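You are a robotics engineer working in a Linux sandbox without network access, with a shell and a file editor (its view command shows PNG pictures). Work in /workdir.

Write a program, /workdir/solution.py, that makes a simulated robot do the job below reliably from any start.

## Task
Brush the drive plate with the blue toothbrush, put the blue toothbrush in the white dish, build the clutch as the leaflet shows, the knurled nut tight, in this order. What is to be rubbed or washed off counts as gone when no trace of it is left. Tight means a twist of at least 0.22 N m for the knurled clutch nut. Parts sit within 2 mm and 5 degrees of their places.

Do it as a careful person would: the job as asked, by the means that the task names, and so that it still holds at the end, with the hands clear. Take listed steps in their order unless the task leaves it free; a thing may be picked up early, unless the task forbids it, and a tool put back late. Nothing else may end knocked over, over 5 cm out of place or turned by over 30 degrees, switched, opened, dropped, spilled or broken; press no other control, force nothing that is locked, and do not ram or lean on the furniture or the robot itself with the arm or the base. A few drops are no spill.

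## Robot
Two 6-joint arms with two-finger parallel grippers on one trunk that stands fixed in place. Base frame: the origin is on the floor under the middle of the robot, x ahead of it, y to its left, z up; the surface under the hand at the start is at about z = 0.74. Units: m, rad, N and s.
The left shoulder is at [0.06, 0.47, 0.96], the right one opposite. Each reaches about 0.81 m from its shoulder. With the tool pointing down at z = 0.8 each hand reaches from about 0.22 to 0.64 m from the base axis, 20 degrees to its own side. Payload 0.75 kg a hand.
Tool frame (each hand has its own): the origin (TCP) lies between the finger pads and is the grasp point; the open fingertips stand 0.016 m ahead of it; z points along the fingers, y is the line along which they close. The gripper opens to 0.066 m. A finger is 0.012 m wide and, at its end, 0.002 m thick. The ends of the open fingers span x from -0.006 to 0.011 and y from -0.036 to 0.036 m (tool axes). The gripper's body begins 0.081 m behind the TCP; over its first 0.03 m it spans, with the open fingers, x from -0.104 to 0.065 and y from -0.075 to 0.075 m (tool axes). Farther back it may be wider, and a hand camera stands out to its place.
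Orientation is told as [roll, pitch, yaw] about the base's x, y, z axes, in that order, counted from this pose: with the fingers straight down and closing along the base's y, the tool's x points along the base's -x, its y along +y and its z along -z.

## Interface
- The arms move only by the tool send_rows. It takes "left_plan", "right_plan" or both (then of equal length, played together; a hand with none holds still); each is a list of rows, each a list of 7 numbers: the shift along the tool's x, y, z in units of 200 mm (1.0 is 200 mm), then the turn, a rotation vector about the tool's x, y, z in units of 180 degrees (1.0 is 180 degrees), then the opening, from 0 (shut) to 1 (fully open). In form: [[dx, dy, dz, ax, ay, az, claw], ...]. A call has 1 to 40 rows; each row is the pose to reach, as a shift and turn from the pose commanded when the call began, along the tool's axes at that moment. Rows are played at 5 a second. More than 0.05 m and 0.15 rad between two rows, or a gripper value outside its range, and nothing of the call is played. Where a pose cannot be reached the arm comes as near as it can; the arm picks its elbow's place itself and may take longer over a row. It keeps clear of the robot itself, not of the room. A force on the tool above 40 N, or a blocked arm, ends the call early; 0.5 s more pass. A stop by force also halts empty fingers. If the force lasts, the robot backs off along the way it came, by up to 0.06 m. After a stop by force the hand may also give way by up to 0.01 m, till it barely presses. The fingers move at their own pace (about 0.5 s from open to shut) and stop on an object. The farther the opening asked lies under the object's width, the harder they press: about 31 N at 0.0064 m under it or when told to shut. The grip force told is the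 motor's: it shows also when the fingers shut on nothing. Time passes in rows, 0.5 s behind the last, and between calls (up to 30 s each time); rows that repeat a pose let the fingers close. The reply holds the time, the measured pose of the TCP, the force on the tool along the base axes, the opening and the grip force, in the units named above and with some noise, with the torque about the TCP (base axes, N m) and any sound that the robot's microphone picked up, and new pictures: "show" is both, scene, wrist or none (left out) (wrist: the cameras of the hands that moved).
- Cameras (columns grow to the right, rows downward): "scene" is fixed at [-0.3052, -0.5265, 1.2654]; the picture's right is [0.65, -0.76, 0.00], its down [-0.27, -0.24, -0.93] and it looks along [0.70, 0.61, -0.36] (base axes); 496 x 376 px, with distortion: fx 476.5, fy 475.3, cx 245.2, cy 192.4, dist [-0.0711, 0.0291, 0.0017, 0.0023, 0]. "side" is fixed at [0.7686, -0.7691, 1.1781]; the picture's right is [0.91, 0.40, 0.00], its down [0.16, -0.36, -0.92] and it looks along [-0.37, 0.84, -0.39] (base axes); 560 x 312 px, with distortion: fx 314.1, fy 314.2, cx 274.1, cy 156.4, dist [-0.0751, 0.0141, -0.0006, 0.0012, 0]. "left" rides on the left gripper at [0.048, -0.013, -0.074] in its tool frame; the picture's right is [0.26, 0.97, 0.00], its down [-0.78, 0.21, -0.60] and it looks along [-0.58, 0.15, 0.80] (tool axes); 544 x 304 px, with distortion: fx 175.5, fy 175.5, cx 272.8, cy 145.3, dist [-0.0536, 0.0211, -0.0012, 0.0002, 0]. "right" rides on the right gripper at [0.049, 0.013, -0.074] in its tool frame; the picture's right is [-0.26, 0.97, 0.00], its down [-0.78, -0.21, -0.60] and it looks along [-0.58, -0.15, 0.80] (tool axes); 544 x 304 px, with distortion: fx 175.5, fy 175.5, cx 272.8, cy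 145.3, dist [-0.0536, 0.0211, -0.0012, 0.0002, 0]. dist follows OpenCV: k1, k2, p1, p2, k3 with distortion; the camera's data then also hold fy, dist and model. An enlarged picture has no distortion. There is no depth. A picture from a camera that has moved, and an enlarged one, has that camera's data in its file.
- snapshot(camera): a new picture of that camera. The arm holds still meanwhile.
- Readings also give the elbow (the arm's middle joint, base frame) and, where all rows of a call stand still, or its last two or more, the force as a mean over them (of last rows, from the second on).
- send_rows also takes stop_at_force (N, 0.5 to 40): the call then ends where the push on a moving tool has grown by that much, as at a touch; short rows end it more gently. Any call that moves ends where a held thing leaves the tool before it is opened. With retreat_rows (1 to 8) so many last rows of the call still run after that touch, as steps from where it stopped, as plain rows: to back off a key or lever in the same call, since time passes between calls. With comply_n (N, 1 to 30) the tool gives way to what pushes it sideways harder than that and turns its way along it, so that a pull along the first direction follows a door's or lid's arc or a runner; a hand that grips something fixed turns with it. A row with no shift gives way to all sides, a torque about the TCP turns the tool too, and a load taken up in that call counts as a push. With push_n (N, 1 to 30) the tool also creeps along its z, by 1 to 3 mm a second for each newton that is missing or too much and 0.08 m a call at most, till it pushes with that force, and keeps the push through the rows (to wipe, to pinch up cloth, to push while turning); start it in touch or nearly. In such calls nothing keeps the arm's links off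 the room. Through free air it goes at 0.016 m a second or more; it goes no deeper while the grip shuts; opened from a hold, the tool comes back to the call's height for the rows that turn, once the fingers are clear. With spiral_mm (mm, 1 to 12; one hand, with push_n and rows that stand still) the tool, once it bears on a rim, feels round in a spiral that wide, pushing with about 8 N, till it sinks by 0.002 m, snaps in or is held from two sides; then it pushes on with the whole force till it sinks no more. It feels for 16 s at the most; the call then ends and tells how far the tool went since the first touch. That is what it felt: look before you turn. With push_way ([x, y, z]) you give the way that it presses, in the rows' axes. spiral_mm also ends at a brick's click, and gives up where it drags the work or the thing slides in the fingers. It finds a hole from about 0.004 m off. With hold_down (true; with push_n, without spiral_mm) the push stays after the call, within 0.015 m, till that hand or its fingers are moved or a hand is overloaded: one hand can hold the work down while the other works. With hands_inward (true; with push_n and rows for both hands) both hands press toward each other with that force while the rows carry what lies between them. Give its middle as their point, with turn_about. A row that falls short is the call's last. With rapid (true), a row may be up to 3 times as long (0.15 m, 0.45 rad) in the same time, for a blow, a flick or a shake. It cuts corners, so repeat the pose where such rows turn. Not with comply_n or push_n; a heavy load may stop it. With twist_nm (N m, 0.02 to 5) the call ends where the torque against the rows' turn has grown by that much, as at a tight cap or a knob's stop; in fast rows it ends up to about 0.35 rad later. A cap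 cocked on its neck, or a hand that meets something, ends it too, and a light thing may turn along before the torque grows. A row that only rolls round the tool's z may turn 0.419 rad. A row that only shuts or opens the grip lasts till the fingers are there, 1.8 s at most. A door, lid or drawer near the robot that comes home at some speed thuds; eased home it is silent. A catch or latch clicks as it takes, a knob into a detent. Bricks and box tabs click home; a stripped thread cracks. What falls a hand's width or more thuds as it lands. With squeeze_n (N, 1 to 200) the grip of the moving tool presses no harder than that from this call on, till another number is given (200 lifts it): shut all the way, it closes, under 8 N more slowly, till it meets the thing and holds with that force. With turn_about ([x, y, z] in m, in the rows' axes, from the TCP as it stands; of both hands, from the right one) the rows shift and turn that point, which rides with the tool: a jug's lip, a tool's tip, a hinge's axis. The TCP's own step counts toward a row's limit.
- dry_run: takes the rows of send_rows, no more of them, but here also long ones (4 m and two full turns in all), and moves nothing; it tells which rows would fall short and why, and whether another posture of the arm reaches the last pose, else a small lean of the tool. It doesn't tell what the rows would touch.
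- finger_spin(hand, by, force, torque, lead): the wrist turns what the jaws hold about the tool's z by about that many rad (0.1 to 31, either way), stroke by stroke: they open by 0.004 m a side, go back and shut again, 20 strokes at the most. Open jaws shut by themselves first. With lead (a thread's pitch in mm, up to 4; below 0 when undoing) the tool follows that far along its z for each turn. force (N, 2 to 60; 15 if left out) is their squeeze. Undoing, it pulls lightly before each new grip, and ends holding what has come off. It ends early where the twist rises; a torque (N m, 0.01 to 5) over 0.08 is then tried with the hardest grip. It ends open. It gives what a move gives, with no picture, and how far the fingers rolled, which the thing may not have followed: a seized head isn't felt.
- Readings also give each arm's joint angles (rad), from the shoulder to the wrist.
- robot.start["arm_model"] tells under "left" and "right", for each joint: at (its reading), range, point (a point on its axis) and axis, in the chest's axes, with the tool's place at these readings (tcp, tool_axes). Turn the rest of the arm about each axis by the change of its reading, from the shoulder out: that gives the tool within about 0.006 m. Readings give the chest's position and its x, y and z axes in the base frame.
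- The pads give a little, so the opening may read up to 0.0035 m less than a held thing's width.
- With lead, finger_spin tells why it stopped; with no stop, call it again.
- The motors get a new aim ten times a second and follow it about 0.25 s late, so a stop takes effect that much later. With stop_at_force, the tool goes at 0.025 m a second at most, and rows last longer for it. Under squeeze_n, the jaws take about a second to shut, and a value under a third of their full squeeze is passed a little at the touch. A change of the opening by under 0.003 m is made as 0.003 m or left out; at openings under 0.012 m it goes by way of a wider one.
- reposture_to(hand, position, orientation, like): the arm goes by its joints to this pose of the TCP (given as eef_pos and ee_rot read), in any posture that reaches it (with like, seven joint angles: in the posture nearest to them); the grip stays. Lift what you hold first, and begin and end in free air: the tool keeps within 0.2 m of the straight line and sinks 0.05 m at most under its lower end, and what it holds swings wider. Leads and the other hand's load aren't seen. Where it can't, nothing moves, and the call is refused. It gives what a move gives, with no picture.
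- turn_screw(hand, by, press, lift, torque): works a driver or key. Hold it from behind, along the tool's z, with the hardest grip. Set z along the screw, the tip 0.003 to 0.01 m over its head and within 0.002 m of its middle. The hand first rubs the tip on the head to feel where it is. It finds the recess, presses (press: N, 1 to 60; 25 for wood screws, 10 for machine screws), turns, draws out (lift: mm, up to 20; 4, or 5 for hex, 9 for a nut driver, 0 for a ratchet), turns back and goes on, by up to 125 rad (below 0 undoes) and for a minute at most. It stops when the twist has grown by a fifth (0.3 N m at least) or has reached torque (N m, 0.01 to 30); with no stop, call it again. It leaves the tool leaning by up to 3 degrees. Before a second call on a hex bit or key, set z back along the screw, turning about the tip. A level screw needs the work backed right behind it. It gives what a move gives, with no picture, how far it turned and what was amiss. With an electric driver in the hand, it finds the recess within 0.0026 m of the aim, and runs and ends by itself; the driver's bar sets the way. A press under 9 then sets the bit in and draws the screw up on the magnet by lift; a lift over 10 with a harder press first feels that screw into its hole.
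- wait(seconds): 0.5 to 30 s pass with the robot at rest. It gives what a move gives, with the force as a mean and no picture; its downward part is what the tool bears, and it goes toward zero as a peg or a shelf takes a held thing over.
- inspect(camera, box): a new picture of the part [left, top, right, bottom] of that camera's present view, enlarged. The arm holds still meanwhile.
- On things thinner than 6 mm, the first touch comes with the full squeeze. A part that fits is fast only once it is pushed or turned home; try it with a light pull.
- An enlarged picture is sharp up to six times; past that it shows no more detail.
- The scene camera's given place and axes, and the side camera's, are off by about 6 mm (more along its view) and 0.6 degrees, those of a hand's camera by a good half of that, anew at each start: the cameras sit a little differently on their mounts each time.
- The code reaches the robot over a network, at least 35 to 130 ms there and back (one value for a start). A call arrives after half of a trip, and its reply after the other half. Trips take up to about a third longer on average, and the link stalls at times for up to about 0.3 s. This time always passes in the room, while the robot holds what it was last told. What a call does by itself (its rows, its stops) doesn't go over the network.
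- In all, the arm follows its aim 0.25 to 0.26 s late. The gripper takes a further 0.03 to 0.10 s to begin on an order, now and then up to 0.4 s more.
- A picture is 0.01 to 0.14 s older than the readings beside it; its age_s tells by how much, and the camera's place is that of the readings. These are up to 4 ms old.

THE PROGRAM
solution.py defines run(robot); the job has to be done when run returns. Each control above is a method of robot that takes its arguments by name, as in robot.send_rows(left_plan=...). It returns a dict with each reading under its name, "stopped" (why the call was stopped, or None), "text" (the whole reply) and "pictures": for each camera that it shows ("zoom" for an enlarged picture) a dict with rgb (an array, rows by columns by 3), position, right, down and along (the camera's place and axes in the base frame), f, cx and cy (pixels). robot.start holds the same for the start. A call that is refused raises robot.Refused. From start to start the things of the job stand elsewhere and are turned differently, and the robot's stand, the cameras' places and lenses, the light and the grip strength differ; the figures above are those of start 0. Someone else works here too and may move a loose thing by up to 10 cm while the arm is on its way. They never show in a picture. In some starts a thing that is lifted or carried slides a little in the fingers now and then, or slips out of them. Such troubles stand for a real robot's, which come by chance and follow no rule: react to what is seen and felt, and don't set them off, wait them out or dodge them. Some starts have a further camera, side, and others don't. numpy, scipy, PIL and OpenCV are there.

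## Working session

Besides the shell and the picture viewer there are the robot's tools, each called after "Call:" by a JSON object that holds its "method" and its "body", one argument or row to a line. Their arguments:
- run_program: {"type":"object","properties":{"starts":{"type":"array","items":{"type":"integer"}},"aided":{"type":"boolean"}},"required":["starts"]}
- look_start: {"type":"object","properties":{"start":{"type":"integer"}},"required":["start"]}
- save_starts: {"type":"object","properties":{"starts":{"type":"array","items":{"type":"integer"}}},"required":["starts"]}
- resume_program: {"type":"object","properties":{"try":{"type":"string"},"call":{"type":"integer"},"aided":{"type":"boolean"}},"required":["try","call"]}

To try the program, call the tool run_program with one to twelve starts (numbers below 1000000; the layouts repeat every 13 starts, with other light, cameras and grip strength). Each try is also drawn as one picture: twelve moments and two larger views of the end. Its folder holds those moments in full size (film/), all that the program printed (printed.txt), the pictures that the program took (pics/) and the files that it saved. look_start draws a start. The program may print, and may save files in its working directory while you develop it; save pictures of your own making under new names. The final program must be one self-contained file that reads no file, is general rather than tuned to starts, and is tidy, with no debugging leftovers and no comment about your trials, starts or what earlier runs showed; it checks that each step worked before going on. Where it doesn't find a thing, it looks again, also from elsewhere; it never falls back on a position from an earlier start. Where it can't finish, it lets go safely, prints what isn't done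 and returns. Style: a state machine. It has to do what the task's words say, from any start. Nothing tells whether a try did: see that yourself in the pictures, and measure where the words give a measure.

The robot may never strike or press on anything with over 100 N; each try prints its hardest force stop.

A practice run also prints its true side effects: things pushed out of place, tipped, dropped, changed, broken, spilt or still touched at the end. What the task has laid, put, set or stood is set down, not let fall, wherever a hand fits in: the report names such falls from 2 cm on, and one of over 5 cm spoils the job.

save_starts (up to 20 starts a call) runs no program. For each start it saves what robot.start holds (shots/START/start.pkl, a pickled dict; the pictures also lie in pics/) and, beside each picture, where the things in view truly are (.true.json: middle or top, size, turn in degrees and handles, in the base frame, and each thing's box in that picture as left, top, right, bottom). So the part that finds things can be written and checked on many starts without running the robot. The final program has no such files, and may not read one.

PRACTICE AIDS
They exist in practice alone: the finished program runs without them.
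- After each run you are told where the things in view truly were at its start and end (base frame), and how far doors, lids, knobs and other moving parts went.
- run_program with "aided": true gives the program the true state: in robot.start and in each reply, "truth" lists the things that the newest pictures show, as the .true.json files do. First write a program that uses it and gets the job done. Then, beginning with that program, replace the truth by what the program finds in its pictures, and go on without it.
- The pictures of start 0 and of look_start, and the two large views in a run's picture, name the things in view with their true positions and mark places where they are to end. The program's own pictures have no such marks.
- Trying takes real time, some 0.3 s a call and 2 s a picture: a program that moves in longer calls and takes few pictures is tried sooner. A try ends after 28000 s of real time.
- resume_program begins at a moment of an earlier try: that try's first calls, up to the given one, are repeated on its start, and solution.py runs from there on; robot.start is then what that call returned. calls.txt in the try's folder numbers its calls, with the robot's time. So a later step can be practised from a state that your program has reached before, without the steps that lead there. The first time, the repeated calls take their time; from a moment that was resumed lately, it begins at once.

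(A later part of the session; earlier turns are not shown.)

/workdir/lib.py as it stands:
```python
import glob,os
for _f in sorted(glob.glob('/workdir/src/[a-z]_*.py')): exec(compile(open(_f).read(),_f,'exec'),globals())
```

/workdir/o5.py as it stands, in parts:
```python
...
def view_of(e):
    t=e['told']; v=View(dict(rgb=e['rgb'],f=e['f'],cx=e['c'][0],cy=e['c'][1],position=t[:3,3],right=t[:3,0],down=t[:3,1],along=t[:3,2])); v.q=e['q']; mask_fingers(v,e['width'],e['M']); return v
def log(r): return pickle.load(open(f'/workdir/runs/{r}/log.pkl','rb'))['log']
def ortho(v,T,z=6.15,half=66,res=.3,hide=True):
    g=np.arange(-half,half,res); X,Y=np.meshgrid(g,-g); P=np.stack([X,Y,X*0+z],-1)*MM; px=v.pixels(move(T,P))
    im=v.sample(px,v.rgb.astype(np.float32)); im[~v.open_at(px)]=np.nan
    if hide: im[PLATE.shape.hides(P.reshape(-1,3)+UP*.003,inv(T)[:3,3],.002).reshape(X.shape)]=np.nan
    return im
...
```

```bash
cd /workdir; for s in 0 2 7 10; do echo "=== $s"; grep -v "sight\|TEXT" runs/023_start$s/out.txt | cut -c1-420; done; cat o5.py o6.py
```

```text
=== 0
calibrated True
gauge [-3.44 -7.29  0.  ] 61.0
calibrated True
gauge [-4.47  6.12  0.  ] 113.1
aligned 1.0147819022762312 -0.882901885893271 jig [521.35 220.63 739.6    0.     0.     0.54] plate [378.69  11.46 739.64   0.     0.    91.95] [[0.376, 0.01, 0.757]]
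brush grip t25 h -47 s0.475
  take [-0.19  1.09  0.62] [-2.  -3.9  2.1] w31.0
  closed [0.88 1.42 0.94] [-0.6 -0.7  0.4] w9.0
  17 hold toothbrush 0.55 0.94 50 [-1.31 -0.31  0.56 -0.23  0.72 -0.44] w9.0
  18 hold toothbrush 0.55 0.98 52 [ 0.32 -0.11 -0.1  -0.08 -0.42  0.13] w9.0
 SEE ([0.376, 0.01, 0.757], 92.0) 194.0
rub -42 0 20 0 plate angle 145 t18 h   0 s0.391 1.0444122824942912
    3.2:1.9/0.2 2.4:0.2/-0.7 1.6:-0.9/0.8 0.8:-2.5/-1.4 0.0:-3.3/-1.4 -0.8:-4.0/2.0 -1.6:-5.6/-2.2 -2.4:-6.2/-1.9 -3.2:-6.3/-0.2 -4.0:-7.9/-0.8 -4.8:-8.5/1.5 -5.6:-8.6/-0.4 -6.4:-8.7/0.2 -7.2:-9.3/1.5 -8.0:-10.6/1.5 -8.8:-11.7/0.8 -9.6:-12.6/0.0 -10.4:-14.9/-0.5 -11.2:-14.9/1.5
  20 hold toothbrush 0.24 0.41 22 [ 0.57 -1.48 -0.6   0.01 -2.27 -1.12] w9.0
 SEE ([0.376, 0.01, 0.757], 92.0) 283.3
rub -42 0 20 0 plate angle 145 t18 h   0 s0.391 1.0443881979538352
    3.2:-0.4/1.4 2.4:-1.7/-0.8 1.6:-1.6/0.7 0.8:-3.9/1.6 0.0:-3.8/0.5 -0.8:-4.9/-1.6 -1.6:-5.4/-0.1 -2.4:-6.9/-0.8 -3.2:-7.9/0.1 -4.0:-8.9/-0.1 -4.8:-9.1/-1.3 -5.6:-10.7/-1.0 -6.4:-10.9/-1.1 -7.2:-13.3/0.4 -8.0:-13.3/1.0 -8.8:-13.5/-0.5 -9.6:-15.1/-0.4 -10.4:-14.7/0.7 -11.2:-15.7/3.5
  22 hold toothbrush 0.22 0.42 26 [ 1.22 -1.53  0.31  0.08 -2.06 -3.56] w9.0
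 SEE ([0.376, 0.01, 0.757], 92.0) 366.1
rub -42 0 20 0 plate angle 145 t18 h   0 s0.391 1.0468789058626677
    3.2:-0.7/-0.2 2.4:0.4/0.4 1.6:-1.2/1.9 0.8:-1.3/0.7 0.0:-2.2/0.5 -0.8:-3.2/-0.1 -1.6:-4.9/0.1 -2.4:-6.8/2.0 -3.2:-6.6/-1.8 -4.0:-7.1/1.3 -4.8:-7.3/1.4 -5.6:-10.0/-2.4 -6.4:-9.1/-1.0 -7.2:-10.1/0.6 -8.0:-11.5/1.1 -8.8:-11.9/2.8 -9.6:-12.0/0.8 -10.4:-15.1/-0.3 -11.2:-14.7/1.1
  24 hold toothbrush 0.26 0.43 24 [ 0.75 -1.01  0.08  0.03 -0.7  -3.96] w8.6
 SEE ([0.376, 0.01, 0.757], 92.0) 455.8
rub -30 28 16 -20 plate angle 102 t18 h -27 s0.418 0.6427799484632639
    3.2:-0.1/1.2 2.4:-2.4/-0.8 1.6:-1.6/1.4 0.8:-3.4/0.6 0.0:-4.2/0.1 -0.8:-4.5/-1.5 -1.6:-4.8/-0.9 -2.4:-5.4/2.5 -3.2:-7.1/1.4 -4.0:-7.1/0.1 -4.8:-9.2/-0.4 -5.6:-8.7/-0.7 -6.4:-10.5/0.4 -7.2:-10.8/-0.7 -8.0:-11.0/-0.4 -8.8:-12.5/1.7 -9.6:-12.6/1.7 -10.4:-14.0/-1.0 -11.2:-14.7/1.8
  26 hold toothbrush 0.23 0.58 33 [ 0.28 -1.12 -0.64  0.11 -1.69 -3.43] w8.6
 SEE ([0.376, 0.01, 0.757], 92.0) 546.0
rub -30 -28 16 20 plate angle -172 t17 h  30 s0.428 0.4016397724542393
    3.2:0.5/-1.0 2.4:0.8/-0.5 1.6:-2.7/-2.5 0.8:-2.7/-1.4 0.0:-3.2/-1.1 -0.8:-3.6/-2.2 -1.6:-4.8/0.9 -2.4:-5.8/-1.2 -3.2:-5.1/0.3 -4.0:-7.7/-1.0 -4.8:-7.9/-1.6 -5.6:-9.2/3.7 -6.4:-9.9/1.2 -7.2:-10.1/2.4 -8.0:-11.1/3.7 -8.8:-12.3/-2.0 -9.6:-13.5/-1.8 -10.4:-14.3/-0.7 -11.2:-14.6/1.8
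  28 hold toothbrush 0.31 0.52 30 [ 0.63 -1.43 -0.23  0.03 -1.51  0.38] w8.6
 SEE ([0.376, 0.01, 0.757], 92.0) 626.1
rub 0 42 20 -20 plate angle 55 t15 h -25 s0.459 0.20444240079652587
    3.2:-0.9/0.7 2.4:-1.3/-0.3 1.6:-1.9/1.4 0.8:-2.6/1.3 0.0:-2.5/0.3 -0.8:-3.5/0.6 -1.6:-4.8/1.7 -2.4:-6.5/0.8 -3.2:-6.4/0.7 -4.0:-7.8/0.8 -4.8:-8.0/0.7 -5.6:-8.2/2.2 -6.4:-10.4/1.4 -7.2:-11.1/1.5 -8.0:-11.6/1.8 -8.8:-11.8/0.3 -9.6:-13.7/-0.3 -10.4:-13.8/0.9 -11.2:-14.5/1.7
    radial [ 20.89  42.35 -11.2 ] [-2.2 -5.3  1.1]
    radial [ 19.25  42.04 -10.27] [-2.3 -4.9  1.6]
    radial [ 22.86  44.15 -10.04] [-1.7 -6.2  2.2]
    radial [ 21.32  42.46 -10.95] [-3.  -6.5  0.2]
  30 hold toothbrush 0.27 0.47 29 [ 0.74 -0.71 -0.11  0.13 -1.8  -0.56] w8.6
 SEE ([0.376, 0.01, 0.757], 92.0) 727.0
rub 0 -42 20 20 plate angle -125 t13 h  31 s0.470 0.10085574873260811
    3.2:0.7/0.3 2.4:-1.7/-0.1 1.6:-1.9/0.3 0.8:-3.5/0.1 0.0:-3.8/-0.4 -0.8:-4.1/0.3 -1.6:-4.5/0.7 -2.4:-5.8/1.9 -3.2:-6.4/-0.4 -4.0:-6.6/0.1 -4.8:-8.6/-0.3 -5.6:-8.8/0.4 -6.4:-8.7/0.3 -7.2:-11.4/-0.0 -8.0:-11.4/-0.4 -8.8:-12.8/0.5 -9.6:-13.2/0.5 -10.4:-14.7/-0.1 -11.2:-15.2/0.4
    radial [ 19.79 -43.34 -12.12] [-3.9 -5.1  0.6]
    radial [ 21.13 -43.7  -10.24] [-5.1 -5.4  1.2]
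    radial [ 19.27 -43.58 -11.46] [-4.  -5.8  0.7]
    radial [ 20.59 -44.21 -10.89] [-4.4 -4.5  0.7]
  32 hold toothbrush 0.29 0.47 31 [ 0.46 -1.36 -0.62  0.04 -1.07 -0.47] w8.6
 SEE ([0.376, 0.01, 0.757], 92.0) 822.3
rub 40 0 20 80 plate angle -35 t12 h  91 s0.614 inf
rub 30 28 16 -40 plate angle 8 t12 h -44 s0.522 0.1051833581792352
    3.2:-1.7/-0.5 2.4:-2.1/-0.6 1.6:-3.6/0.2 0.8:-5.1/-0.7 0.0:-5.5/0.4 -0.8:-5.7/0.1 -1.6:-7.2/1.5 -2.4:-7.8/-0.0 -3.2:-8.2/1.2 -4.0:-9.4/1.3 -4.8:-9.7/1.2 -5.6:-9.9/0.9 -6.4:-11.7/-0.1 -7.2:-12.1/-0.5 -8.0:-12.9/0.1 -8.8:-14.1/0.1 -9.6:-14.2/0.7 -10.4:-14.4/1.3 -11.2:-16.5/0.7
  34 hold toothbrush 0.27 0.50 32 [ 0.33 -0.5  -0.42  0.06 -1.16  0.49] w8.6
 SEE ([0.376, 0.01, 0.757], 92.0) 906.5
rub 30 -28 16 40 plate angle -78 t11 h  52 s0.531 0.13026586557472228
    3.2:-1.1/0.5 2.4:-3.8/0.8 1.6:-5.1/1.1 0.8:-4.6/0.2 0.0:-5.5/0.6 -0.8:-7.2/2.1 -1.6:-7.8/3.9 -2.4:-8.4/1.7 -3.2:-8.6/5.7 -3.2:-8.5/7.5 -3.2:-9.1/1.8 -4.0:-9.3/0.8 -4.8:-12.4/2.8 -5.6:-12.6/1.9 -6.4:-10.2/-0.1 -7.2:-13.5/-0.4 -8.0:-13.9/-0.2 -8.8:-14.5/-0.1 -9.6:-15.2/0.6 -10.4:-17.5/3.6 -11.2:-17.5/1.7
  36 hold toothbrush 0.33 0.45 29 [ 0.01 -1.6   0.39 -0.13  0.81 -0.87] w8.3
 SEE ([0.373, 0.009, 0.757], 93.0) 995.5
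put t20 h   5 s0.451
[-0.6   0.83  0.18] [0.6 0.6 3.4] [{'name': 'blue toothbrush', 'centre': [0.519, -0.228, 0.753], 'size': [0.19, 0.016, 0.015], 'yaw': 34.0, 'tilt': 155, 'foot_top_z': [0.734, 0.772]}]
[{'name': 'blue toothbrush', 'centre': [0.518, -0.227, 0.748], 'size': [0.19, 0.016, 0.015], 'yaw': 35.0, 'tilt': 176, 'foot_top_z': [0.735, 0.762]}]
=== 2
calibrated True
gauge [-7.23 -6.83  0.  ] 59.9
calibrated True
gauge [ 4.96 -5.75  0.  ] 109.8
aligned 0.8156707852145018 0.8412825847870311 jig [467.33 168.59 739.65   0.     0.     0.5 ] plate [368.79   1.75 739.97   0.     0.   -88.48] [[0.371, 0.003, 0.757]]
brush grip t25 h -45 s0.518
  take [1.2  1.45 1.47] [-4.6 -3.7  1.5] w32.0
  take [-0.02 -0.46 -0.08] [-3.3 -3.3  1.9] w32.0
  closed [0.48 1.27 0.17] [0.2 1.1 0.7] w11.4
  17 hold toothbrush 0.59 0.79 40 [-0.32  0.66  0.96 -0.06  1.14 -0.17] w11.4
  18 hold toothbrush 0.56 0.80 40 [-0.08  0.14 -1.06 -0.03 -0.48  0.09] w11.4
 SEE ([0.371, 0.003, 0.757], -89.0) 190.7
rub -42 0 20 0 plate angle -35 t19 h   0 s0.434 0.758831652568746
    3.2:2.1/0.6 2.4:0.9/-1.9 1.6:0.2/0.3 0.8:-0.3/9.1 0.8:-0.9/9.9
  20 hold toothbrush 0.36 0.77 39 [-1.58  0.16 -4.69  0.01 -3.69 -0.74] w11.2
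 SEE ([0.381, -0.002, 0.757], -81.0) 223.1
rub -42 0 20 0 plate angle -44 t15 h   1 s0.450 0.355462013209856
    3.2:1.0/-0.5 2.4:1.0/-0.1 1.6:0.5/-0.6 0.8:0.1/-1.2 0.0:-0.6/-1.6 -0.8:-0.9/-3.2 -1.6:-1.4/4.8 -1.6:-1.7/3.0 -2.4:-1.8/6.0 -2.4:-1.7/6.9 -2.4:-1.6/4.5
  22 hold toothbrush 0.36 0.71 37 [ 1.56 -0.64 -3.67  0.01 -3.12  0.01] w11.2
 SEE ([0.381, -0.007, 0.757], -79.0) 281.6
rub -42 0 20 0 plate angle -46 t12 h   1 s0.456 0.17340740083026035
    3.2:-0.5/0.1 2.4:-0.7/0.6 1.6:-0.9/-0.3 0.8:-1.5/1.3 0.0:-1.8/3.4 -0.8:-2.3/8.7 -0.8:-2.5/6.5 -0.8:-2.1/8.2 -0.8:-2.5/6.3 -0.8:-2.3/5.6 -0.8:-2.3/6.5
  24 hold toothbrush 0.39 0.83 42 [ 1.14 -0.48 -4.32  0.05 -3.32 -0.28] w11.2
 SEE ([0.379, -0.015, 0.757], -77.0) 333.0
rub -30 28 16 -20 plate angle -91 t 9 h -23 s0.477 0.033457980305450115
    3.2:1.1/-1.0 2.4:0.3/0.8 1.6:-0.4/1.5 0.8:-0.8/-0.3 0.0:-2.0/0.7 -0.8:-2.1/2.9 -1.6:-2.7/5.0 -1.6:-2.7/5.4 -1.6:-2.9/4.8 -1.6:-2.9/4.5
  26 hold toothbrush 0.42 0.71 36 [ 0.75 -0.28 -3.32  0.14 -2.48 -0.2 ] w11.0
 SEE ([0.387, -0.016, 0.757], -71.0) 380.3
rub -30 -28 16 20 plate angle -12 t 7 h  25 s0.489 0.030433387081557694
    3.2:0.8/-0.2 2.4:-2.2/-0.1 1.6:-2.3/-0.8 0.8:-2.6/-0.8 0.0:-3.0/-2.0 -0.8:-2.6/0.2 -1.6:-3.4/12.8 -1.6:-3.2/6.9 -1.6:-3.3/7.7 -1.6:-3.9/11.5
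  28 hold toothbrush 0.47 0.75 38 [ 0.14 -0.33 -2.38  0.03 -1.86 -0.14] w11.0
 SEE ([0.383, -0.011, 0.757], -75.0) 425.1
rub 0 42 20 -20 plate angle -140 t 5 h -24 s0.527 0.021402467110013666
    3.2:-0.9/1.2 2.4:-1.5/2.6 1.6:-2.9/3.6 0.8:-2.9/3.8 0.0:-2.7/8.3
    radial [18.95 41.21 -0.93] [-3.8 -5.5  0.8]
    radial [18.67 42.03 -2.19] [-4.  -6.2  0.9]
    radial [19.18 41.8  -1.64] [-3.8 -6.  -0.1]
    radial [19.39 42.11 -1.54] [-4.7 -5.9  0.8]
  30 hold toothbrush 0.48 0.76 39 [ 0.65 -0.72 -1.57  0.01 -1.27  0.29] w11.0
 SEE ([0.383, -0.011, 0.757], -75.0) 466.4
rub 0 -42 20 20 plate angle 40 t 4 h  26 s0.531 0.025015515009270017
    3.2:0.6/0.5 2.4:-0.7/-0.7 1.6:-0.9/0.8 0.8:-2.1/-1.1 0.0:-3.3/-0.4 -0.8:-3.2/-0.4 -1.6:-3.5/-0.5 -2.4:-3.6/7.0
    radial [ 19.24 -41.36  -2.82] [-4.6 -5.9  1.3]
    radial [ 19.15 -41.58  -3.22] [-5.2 -5.6  1.2]
    radial [ 18.59 -41.43  -1.83] [-4.1 -5.3  0.9]
    radial [ 18.98 -41.83  -3.51] [-5.2 -6.4  1.6]
  32 hold toothbrush 0.51 0.81 42 [ 0.76 -0.79 -1.62 -0.04 -1.57  0.05] w11.0
 SEE ([0.383, -0.011, 0.757], -75.0) 519.9
rub 40 0 20 80 plate angle 130 t 2 h  83 s0.594 inf
rub 30 28 16 -40 plate angle 173 t 2 h -43 s0.570 0.15360656605669268
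    3.2:0.0/0.4 2.4:0.0/-0.6 1.6:-2.2/-0.5 0.8:-1.5/1.0 0.0:-3.1/2.3 -0.8:-3.1/2.5 -1.6:-3.6/8.4 -1.6:-2.8/0.5 -2.4:-3.7/1.6 -3.2:-3.8/1.4 -4.0:-3.7/4.4 -4.0:-3.8/3.2 -4.8:-3.5/12.3 -4.8:-3.8/7.0
  34 hold toothbrush 0.48 0.85 45 [ 0.22 -0.15 -2.43 -0.01 -2.01  0.08] w11.0
 SEE ([0.382, -0.01, 0.757], -74.0) 581.3
rub 30 -28 16 40 plate angle 86 t 0 h  45 s0.575 0.24797956267131327
    3.2:0.7/-1.4 2.4:0.1/-0.3 1.6:-3.1/2.3 0.8:-3.9/2.1 0.0:-3.7/0.4 -0.8:-3.5/4.3 -0.8:-3.7/2.8 -1.6:-3.9/8.7 -1.6:-3.5/2.8 -2.4:-3.8/3.9 -3.2:-3.8/1.6 -4.0:-3.7/6.6 -4.0:-3.4/11.6
  36 hold toothbrush 0.48 0.83 44 [-0.46 -0.3  -1.81 -0.01 -1.56 -0.01] w11.0
 SEE ([0.386, -0.012, 0.757], -75.0) 643.3
put t 8 h -17 s0.508
[0.84 1.74 0.98] [ 0.8 -0.1  2. ] [{'name': 'blue toothbrush', 'centre': [0.499, -0.279, 0.75], 'size': [0.19, 0.016, 0.015], 'yaw': 4.0, 'tilt': 175, 'foot_top_z': [0.735, 0.765]}]
[{'name': 'blue toothbrush', 'centre': [0.499, -0.279, 0.748], 'size': [0.19, 0.016, 0.015], 'yaw': 4.0, 'tilt': 176, 'foot_top_z': [0.735, 0.762]}]
=== 7
calibrated True
gauge [ 4.67 15.37  0.  ] 67.4
calibrated True
gauge [15.99 -9.84  0.  ] 116.1
aligned -1.3773012561098872 2.5973225585914403 jig [516.83 123.78 739.64   0.     0.    -0.05] plate [354.35 -45.71 739.77   0.     0.   121.63] [[0.358, -0.05, 0.757]]
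brush grip t10 h -35 s0.467
  take [1.72 0.52 3.81] [ 0.6 -0.3  6.8] w26.0
  take [1.69 0.69 3.76] [-0.2  0.1  9.5] w25.8
  take [ 4.31 -0.64  3.85] [ 2.   0.4 10.8] w25.8
  take [-0.47  0.56  3.47] [-5.2 -4.7 17.4] w25.8
  take [1.12 0.76 3.89] [-2.5 -2.4 19.4] w25.8
  closed [1.65 0.82 3.71] [-0.7 -1.9 10.7] w6.4
  17 hold toothbrush 0.57 1.00 48 [ 1.47  1.13  1.81 -0.03  2.18 -0.51] w6.2
  18 hold toothbrush 0.58 1.00 48 [-0.28  0.24  0.31  0.01  0.04 -0.01] w6.2
 SEE ([0.358, -0.05, 0.757], 122.0) 194.5
rub -42 0 20 0 plate angle 112 t 6 h   1 s0.405 0.08583181303554777
    3.2:-0.3/0.1 2.4:-0.9/-1.6 1.6:-2.5/-1.9 0.8:-3.2/0.1 0.0:-3.4/-1.6 -0.8:-4.0/-2.4 -1.6:-4.5/-1.1 -2.4:-5.3/0.7 -3.2:-5.8/-2.4 -4.0:-6.9/-1.1 -4.8:-8.8/-1.3 -5.6:-8.2/-0.8 -6.4:-8.9/-0.4 -7.2:-10.2/-0.0 -8.0:-11.9/0.4 -8.8:-12.3/0.2 -9.6:-12.8/-0.8 -10.4:-14.0/-1.6 -11.2:-14.1/-0.9
  20 hold toothbrush 0.35 0.53 24 [ 1.49  1.97  0.05  0.1  -1.12 -3.62] w6.2
 SEE ([0.353, -0.046, 0.757], 116.0) 278.3
rub -42 0 20 0 plate angle 119 t 5 h   4 s0.410 0.05566182038329909
    3.2:1.1/-0.2 2.4:-1.0/1.1 1.6:-2.0/0.9 0.8:-3.1/2.2 0.0:-3.6/-1.4 -0.8:-3.5/-1.3 -1.6:-4.6/0.1 -2.4:-4.8/1.4 -3.2:-5.2/-0.8 -4.0:-8.5/-0.8 -4.8:-8.7/0.1 -5.6:-9.8/0.0 -6.4:-9.9/-1.5 -7.2:-10.3/0.0 -8.0:-11.5/1.3 -8.8:-11.8/0.5 -9.6:-12.2/0.3 -10.4:-13.3/1.0 -11.2:-13.4/0.9
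  22 hold toothbrush 0.37 0.56 25 [ 0.93  0.15 -0.09  0.02 -0.7   0.05] w6.2
 SEE ([0.352, -0.045, 0.757], 115.0) 361.8
rub -42 0 20 0 plate angle 121 t 4 h   4 s0.412 0.03933017953106592
    3.2:-0.3/-1.4 2.4:-2.3/-1.4 1.6:-2.4/-0.0 0.8:-3.2/2.3 0.0:-3.5/-0.4 -0.8:-3.6/0.3 -1.6:-4.0/0.5 -2.4:-5.8/1.1 -3.2:-8.2/1.7 -4.0:-8.1/0.4 -4.8:-8.8/0.2 -5.6:-9.1/1.5 -6.4:-10.2/1.6 -7.2:-11.2/1.3 -8.0:-11.7/-0.8 -8.8:-12.6/1.5 -9.6:-13.5/-0.8 -10.4:-13.5/0.2 -11.2:-14.4/-2.1
  24 hold toothbrush 0.34 0.59 27 [ 0.47  0.68 -0.68  0.12 -1.28 -0.77] w6.0
 SEE ([0.351, -0.043, 0.757], 112.0) 445.2
rub -30 28 16 -20 plate angle 81 t 3 h -21 s0.435 0.01210753514516568
    3.2:0.7/2.2 2.4:0.1/0.1 1.6:-1.4/1.1 0.8:-2.2/1.4 0.0:-3.3/0.1 -0.8:-4.0/-0.1 -1.6:-4.6/2.5 -2.4:-4.6/-0.7 -3.2:-6.7/-0.2 -4.0:-7.1/1.9 -4.8:-8.6/1.6 -5.6:-9.4/2.2 -6.4:-10.1/0.9 -7.2:-10.6/1.2 -8.0:-11.6/2.3 -8.8:-12.1/1.6 -9.6:-13.5/1.7 -10.4:-13.8/1.0 -11.2:-14.9/-0.6
  26 hold toothbrush 0.38 0.64 29 [ 1.51 -0.1  -0.5   0.17 -1.54  0.77] w6.0
 SEE ([0.355, -0.044, 0.757], 115.0) 521.8
rub -30 -28 16 20 plate angle 163 t 2 h  30 s0.443 0.0499609569252672
    3.2:-0.3/-0.9 2.4:-0.7/-0.8 1.6:-1.8/-0.2 0.8:-2.4/-0.6 0.0:-3.3/0.1 -0.8:-4.8/-0.9 -1.6:-5.1/1.0 -2.4:-5.6/1.1 -3.2:-6.2/1.1 -4.0:-6.9/-0.5 -4.8:-8.1/-0.4 -5.6:-9.3/-0.3 -6.4:-9.5/-0.1 -7.2:-10.7/6.4 -7.2:-10.8/9.9 -7.2:-10.7/10.5 -7.2:-11.0/10.5
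  28 hold toothbrush 0.42 0.69 33 [ 1.27  0.02 -0.99  0.08 -1.39  0.74] w6.2
 SEE ([0.354, -0.044, 0.757], 115.0) 594.1
rub 0 42 20 -20 plate angle 30 t 1 h -24 s0.478 0.015631470979245107
    3.2:-0.5/0.5 2.4:-2.2/-1.0 1.6:-2.3/2.2 0.8:-3.3/-1.3 0.0:-4.3/1.6 -0.8:-4.5/-1.3 -1.6:-5.7/-0.3 -2.4:-6.3/-0.8 -3.2:-7.2/0.8 -4.0:-8.7/1.1 -4.8:-8.9/-0.8 -5.6:-9.5/0.6 -6.4:-10.6/2.0 -7.2:-11.2/-0.6 -8.0:-11.9/1.9 -8.8:-12.2/1.0 -9.6:-12.9/1.0 -10.4:-14.2/-0.1 -11.2:-14.6/0.3
    radial [ 19.88  42.51 -12.45] [-2.6 -5.4  1.2]
    radial [ 20.29  42.54 -12.52] [-4.6 -6.3  1.1]
    radial [ 19.32  42.38 -12.8 ] [-3.8 -5.4  1. ]
    radial [ 19.72  43.76 -13.35] [-4.1 -6.7  1.6]
  30 hold toothbrush 0.27 0.45 22 [ 1.   -0.2  -0.44 -0.01 -0.54  1.37] w6.2
 SEE ([0.36, -0.05, 0.757], 121.0) 683.0
rub 0 -42 20 20 plate angle -157 t 1 h  29 s0.480 0.04169774523734229
    3.2:1.5/2.6 2.4:0.2/0.7 1.6:-2.2/0.7 0.8:-2.6/-0.0 0.0:-3.5/0.8 -0.8:-4.8/1.0 -1.6:-5.1/0.6 -2.4:-5.5/-0.2 -3.2:-6.8/2.0 -4.0:-7.5/1.2 -4.8:-7.8/0.5 -5.6:-8.8/-1.5 -6.4:-9.7/0.7 -7.2:-10.1/0.8 -8.0:-11.1/5.6
    radial [ 19.72 -41.78  -8.52] [-5.  -5.   1.2]
    radial [ 20.79 -43.1   -7.27] [-4.8 -4.5  1.3]
    radial [ 19.87 -43.09  -7.86] [-3.8 -4.2  1.3]
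    radial [ 21.7  -42.45  -8.24] [-4.6 -4.6  0.9]
  32 hold toothbrush 0.41 0.66 32 [ 1.54  0.22 -0.44  0.13 -1.19 -0.93] w6.2
 SEE ([0.36, -0.05, 0.757], 120.0) 760.2
rub 40 0 20 80 plate angle -66 t 2 h  88 s0.553 0.25972114038038063
    3.2:-0.7/-2.1 2.4:-2.5/-2.9 1.6:-2.6/-1.4 0.8:-3.1/-1.4 0.0:-5.0/-4.0 -0.8:-5.4/-1.5 -1.6:-6.7/0.1 -2.4:-7.6/-1.6 -3.2:-8.7/-1.7 -4.0:-9.2/-2.7 -4.8:-10.0/-2.5 -5.6:-9.7/-0.2 -6.4:-10.7/1.3 -7.2:-10.9/0.1 -8.0:-11.1/3.9 -8.8:-11.1/5.1 -8.8:-11.5/3.8 -9.6:-11.9/11.0 -9.6:-11.9/5.3 -9.6:-12.4/7.3
  34 hold toothbrush 0.43 0.72 36 [ 2.46 -1.28 -0.39  0.04 -1.72 -0.01] w6.0
 SEE ([0.356, -0.049, 0.757], 122.0) 840.5
rub 30 28 16 -40 plate angle -25 t 3 h -43 s0.521 0.04998839767320874
    3.2:-0.9/0.8 2.4:-1.3/1.0 1.6:-2.1/0.3 0.8:-3.5/-1.7 0.0:-5.3/0.4 -0.8:-6.9/-0.6 -1.6:-7.2/-0.7 -2.4:-7.1/1.4 -3.2:-8.0/1.1 -4.0:-9.2/0.8 -4.8:-9.5/0.4 -5.6:-10.7/-0.8 -6.4:-11.1/1.7 -7.2:-11.3/-1.2 -8.0:-11.5/5.7 -8.0:-12.3/7.2 -8.0:-12.4/6.8 -8.0:-12.4/5.1
  36 hold toothbrush 0.37 0.55 27 [ 0.09  0.61 -1.37  0.17 -2.05 -0.77] w6.2
 SEE ([0.355, -0.048, 0.757], 123.0) 917.3
rub 30 -28 16 40 plate angle -111 t 5 h  50 s0.527 0.08433726407542036
    3.2:-1.3/-0.6 2.4:-2.6/-1.8 1.6:-3.1/-1.8 0.8:-4.3/-1.2 0.0:-4.5/-1.6 -0.8:-5.1/-1.5 -1.6:-6.0/-1.4 -2.4:-7.6/-0.6 -3.2:-8.3/-0.9 -4.0:-8.6/-1.9 -4.8:-10.4/0.1 -5.6:-10.6/-1.3 -6.4:-11.0/-1.1 -7.2:-11.5/0.0 -8.0:-12.6/0.5 -8.8:-13.0/13.4 -8.8:-13.0/1.5 -9.6:-13.0/12.9 -9.6:-13.0/1.8 -10.4:-13.1/4.0 -11.2:-13.0/8.8 -11.2:-12.7/6.4
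  38 hold toothbrush 0.43 0.63 31 [ 2.71 -0.09 -0.84  0.08 -1.6   0.49] w6.0
 SEE ([0.352, -0.048, 0.757], 121.0) 1004.8
put t 3 h  -5 s0.442
[-0.42  1.58  0.59] [ 0.6 -0.1  2.7] [{'name': 'blue toothbrush', 'centre': [0.443, -0.31, 0.751], 'size': [0.19, 0.016, 0.015], 'yaw': 16.0, 'tilt': 174, 'foot_top_z': [0.735, 0.768]}]
[{'name': 'blue toothbrush', 'centre': [0.442, -0.31, 0.748], 'size': [0.19, 0.016, 0.015], 'yaw': 16.0, 'tilt': 176, 'foot_top_z': [0.735, 0.762]}]
=== 10
calibrated True
gauge [2.06 0.41 0.  ] 63.1
calibrated True
gauge [ 4.94 -1.61  0.  ] 114.1
aligned 0.026485890947933906 0.34602169320608156 jig [472.68 120.32 739.65   0.     0.     0.1 ] plate [339.24 -41.87 740.06   0.     0.   -30.62] [[0.337, -0.042, 0.757]]
brush grip t10 h -42 s0.411
  take [0.63 1.1  0.05] [1.2 0.  2.1] w26.1
  closed [ 0.86  0.68 -0.14] [2.2 0.8 0.9] w6.2
  17 hold toothbrush 0.57 0.94 47 [-1.25  0.61  1.09 -0.14  0.88 -0.18] w6.2
  18 hold toothbrush 0.59 0.96 46 [-0.96  0.09  0.48  0.06  0.47 -0.11] w6.2
 SEE ([0.337, -0.042, 0.757], -31.0) 186.5
rub -42 0 20 60 plate angle -92 t 5 h  65 s0.442 0.1344139784964123
    3.2:0.9/0.3 2.4:-0.9/-0.5 1.6:-0.9/-0.5 0.8:-1.3/-0.2 0.0:-1.8/-0.3 -0.8:-2.4/0.0 -1.6:-3.7/-0.7 -2.4:-4.1/-0.4 -3.2:-5.2/0.1 -4.0:-5.7/-0.1 -4.8:-5.6/1.3 -5.6:-5.7/0.3 -6.4:-5.9/0.9 -7.2:-6.0/5.3 -7.2:-6.1/4.0
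  20 hold toothbrush 0.35 0.94 46 [ 0.76 -0.12 -1.86  0.33 -2.14 -1.31] w6.2
 SEE ([0.337, -0.042, 0.757], -31.0) 252.4
rub -42 0 20 60 plate angle -92 t 2 h  67 s0.446 0.1235342008350396
    3.2:0.8/0.9 2.4:-1.3/-1.5 1.6:-1.5/-0.4 0.8:-1.6/-0.6 0.0:-1.8/0.4 -0.8:-2.1/0.3 -1.6:-3.9/-2.1 -2.4:-4.3/-1.9 -3.2:-5.6/-0.0 -4.0:-6.2/-0.1 -4.8:-6.7/-0.2 -5.6:-6.6/-1.2 -6.4:-6.6/3.8 -7.2:-6.6/0.4 -8.0:-6.8/5.2 -8.0:-7.0/0.8 -8.8:-7.3/4.0 -9.6:-7.4/1.9 -10.4:-7.4/5.5 -10.4:-7.9/6.7 -10.4:-8.0/3.8 -11.2:-8.1/5.7
  22 hold toothbrush 0.50 0.92 47 [ 1.8  -0.53 -0.25  0.23 -1.09 -0.51] w6.2
 SEE ([0.337, -0.042, 0.757], -31.0) 344.3
rub -42 0 20 60 plate angle -92 t 1 h  67 s0.446 0.11892670732070915
    3.2:-1.2/-1.0 2.4:-1.4/-0.4 1.6:-1.5/0.2 0.8:-1.5/-1.0 0.0:-2.9/-0.1 -0.8:-3.5/-0.4 -1.6:-4.0/-0.6 -2.4:-4.5/0.9 -3.2:-5.9/-0.4 -4.0:-6.7/-1.0 -4.8:-7.4/-0.7 -5.6:-7.3/0.5 -6.4:-7.4/1.4 -7.2:-7.4/0.3 -8.0:-7.7/3.8 -8.8:-7.7/5.9 -8.8:-7.9/5.1 -8.8:-8.0/5.3 -8.8:-7.9/6.0 -8.8:-8.2/5.2 -8.8:-8.1/7.7
  24 hold toothbrush 0.53 0.89 46 [ 1.32 -0.3  -0.28  0.12 -0.77 -0.01] w6.2
 SEE ([0.337, -0.042, 0.757], -31.0) 430.7
rub -30 28 16 -20 plate angle -135 t 1 h -24 s0.438 0.029092461897929727
    3.2:4.0/15.1 3.2:3.3/15.4 3.2:2.9/14.4 3.2:2.7/15.0
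  26 hold toothbrush 0.21 0.27 16 [-0.32  1.29  0.15  0.14  0.12 -1.84] w8.2
 SEE ([0.336, -0.042, 0.757], -31.0) 464.7
rub -30 -28 16 20 plate angle -49 t 1 h  28 s0.437 0.014473623217795844
    3.2:1.2/0.2 2.4:-1.0/-0.1 1.6:-1.3/-1.0 0.8:-2.0/0.5 0.0:-2.5/1.7 -0.8:-3.1/-1.1 -1.6:-4.1/1.0 -2.4:-4.4/0.7 -3.2:-6.3/1.0 -4.0:-6.9/0.9 -4.8:-7.2/-0.4 -5.6:-8.2/-0.9 -6.4:-8.8/-0.5 -7.2:-9.3/-0.2 -8.0:-9.6/1.0 -8.8:-10.2/1.6 -9.6:-13.1/-0.3 -10.4:-14.2/1.0 -11.2:-14.4/-0.0
  28 hold toothbrush 0.28 0.39 16 [-0.56 -3.04 -0.09  0.26 -0.3   4.2 ] w2.0
Traceback (most recent call last):
  File "solution.py", line 1803, in run
    j.brushing()
    ~~~~~~~~~~^^
  File "solution.py", line 1753, in brushing
    s.rub(-30,28,16,-20,4); s.rub(-30,-28,16,20,4); s.rub(0,42,20,-20,4,True); s.rub(0,-42,20,20,4,True); s.rub(40,0,20,80,4); s.rub(30,28,16,-40,4); s.rub(30,-28,16,40,4)
                            ~~~~~^^^^^^^^^^^^^^^^^
  File "solution.py", line 1747, in rub
    s.see()
    ~~~~~^^
  File "solution.py", line 1728, in see
    R,P=s.right,s.world.one(PLATE); R.slide(shifted(R.tool,UP*.04),8*MM); R.check_hold(1.5); R.view(P.middle,.2,0,.1); P.spot=None; lv=P.level; P.level=None
                                                                                             ~~~~~~^^^^^^^^^^^^^^^^^^
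  File "solution.py", line 1236, in view
    self.travel(T)
    ~~~~~~~~~~~^^^
  File "solution.py", line 1206, in travel
    self.need(self.send(route + route[-1:], learn=length(route[-1] - self.goal)))
    ~~~~~~~~~^^^^^^^^^^^^^^^^^^^^^^^^^^^^^^^^^^^^^^^^^^^^^^^^^^^^^^^^^^^^^^^^^^^^
  File "solution.py", line 1212, in need
    raise Mishap(f"the {lost.kind.name} slipped out of the hand")
<run_path>.Mishap: the toothbrush slipped out of the hand

from lib import *
import pickle,warnings,sys; warnings.simplefilter('ignore')
np.set_printoptions(precision=2,suppress=True,linewidth=170)
def view_of(e):
    t=e['told']; v=View(dict(rgb=e['rgb'],f=e['f'],cx=e['c'][0],cy=e['c'][1],position=t[:3,3],right=t[:3,0],down=t[:3,1],along=t[:3,2])); v.q=e['q']; mask_fingers(v,e['width'],e['M']); return v
def log(r): return pickle.load(open(f'/workdir/runs/{r}/log.pkl','rb'))['log']
def ortho(v,T,z=6.15,half=66,res=.3,hide=True):
    g=np.arange(-half,half,res); X,Y=np.meshgrid(g,-g); P=np.stack([X,Y,X*0+z],-1)*MM; px=v.pixels(move(T,P))
    im=v.sample(px,v.rgb.astype(np.float32)); im[~v.open_at(px)]=np.nan
    if hide: im[PLATE.shape.hides(P.reshape(-1,3)+UP*.003,inv(T)[:3,3],.002).reshape(X.shape)]=np.nan
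    return im
def nb(a,s):
    m=np.isfinite(a).astype(np.float32); return np.where(m>0,cv2.GaussianBlur(np.nan_to_num(a),(0,0),s)/cv2.GaussianBlur(m,(0,0),s),np.nan)
g=np.arange(-66,66,.3); X,Y=np.meshgrid(g,-g); RR=np.hypot(X,Y); ring=(RR>26)&(RR<56)
if __name__=='__main__':
    rows=[[],[]]
    for r in sys.argv[1:]:
        E=[e for e in log(r) if e['tag'] in('sight_drive plate','watch')][:8]; O=[ortho(view_of(e),e['Ts'][0]) for e in E]
        m=np.nanmedian([a/np.nanmean(a[ring],0) for a in O],0); rows[0].append(np.nan_to_num(m*110))
        c=np.nanmedian([(lambda c:c-np.nanmedian(c[ring]))(np.log(nb(a,5)[...,0]+3)-np.log(nb(a,5)[...,2]+3)) for a in O],0); rows[1].append(np.nan_to_num(128+700*c)[...,None]*np.ones(3))
    cv2.imwrite('v/a.png',np.vstack([np.hstack(r) for r in rows])[:,:,::-1].clip(0,255).astype(np.uint8))
from o5 import *
rows=[]
for r in sys.argv[1:]:
    E=[e for e in log(r) if e['tag']=='watch']; O=[ortho(view_of(e),e['Ts'][0]) for e in E]; out=(RR>63)
    R=[np.log(nb(b,4)+3)-np.log(nb(O[0],4)+3) for b in O[1:]]; R=[x-np.nanmedian(x[out],0) for x in R]
    pad=lambda L:np.hstack((L+[L[0]*0]*5)[:5])
    rows+=[pad([np.nan_to_num(o*1.3) for o in O]),pad([O[0]*0]+[np.nan_to_num(128+300*x) for x in R])]
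cv2.imwrite('v/a.png',cv2.resize(np.nan_to_num(np.vstack(rows))[:,:,::-1].clip(0,255).astype(np.uint8),None,fx=.75,fy=.75,interpolation=cv2.INTER_AREA))
```

```bash
cd /workdir
cat > o7.py <<'E'
from o5 import *
r=sys.argv[1]
E=[e for e in log(r) if e['tag']=='watch']; O=[np.nan_to_num(ortho(view_of(e),e['Ts'][0],hide=False)*1.3) for e in E]
O+=[O[0]*0]*(-len(O)%4)
cv2.imwrite(sys.argv[2],cv2.resize(np.vstack([np.hstack(O[i:i+4]) for i in range(0,len(O),4)])[:,:,::-1].clip(0,255).astype(np.uint8),None,fx=.85,fy=.85,interpolation=cv2.INTER_AREA))
E
python3 o7.py 023_start2 v/a.png; python3 o7.py 023_start0 v/b.png; python3 o7.py 023_start7 v/c.png
```

```text
(no output)
```

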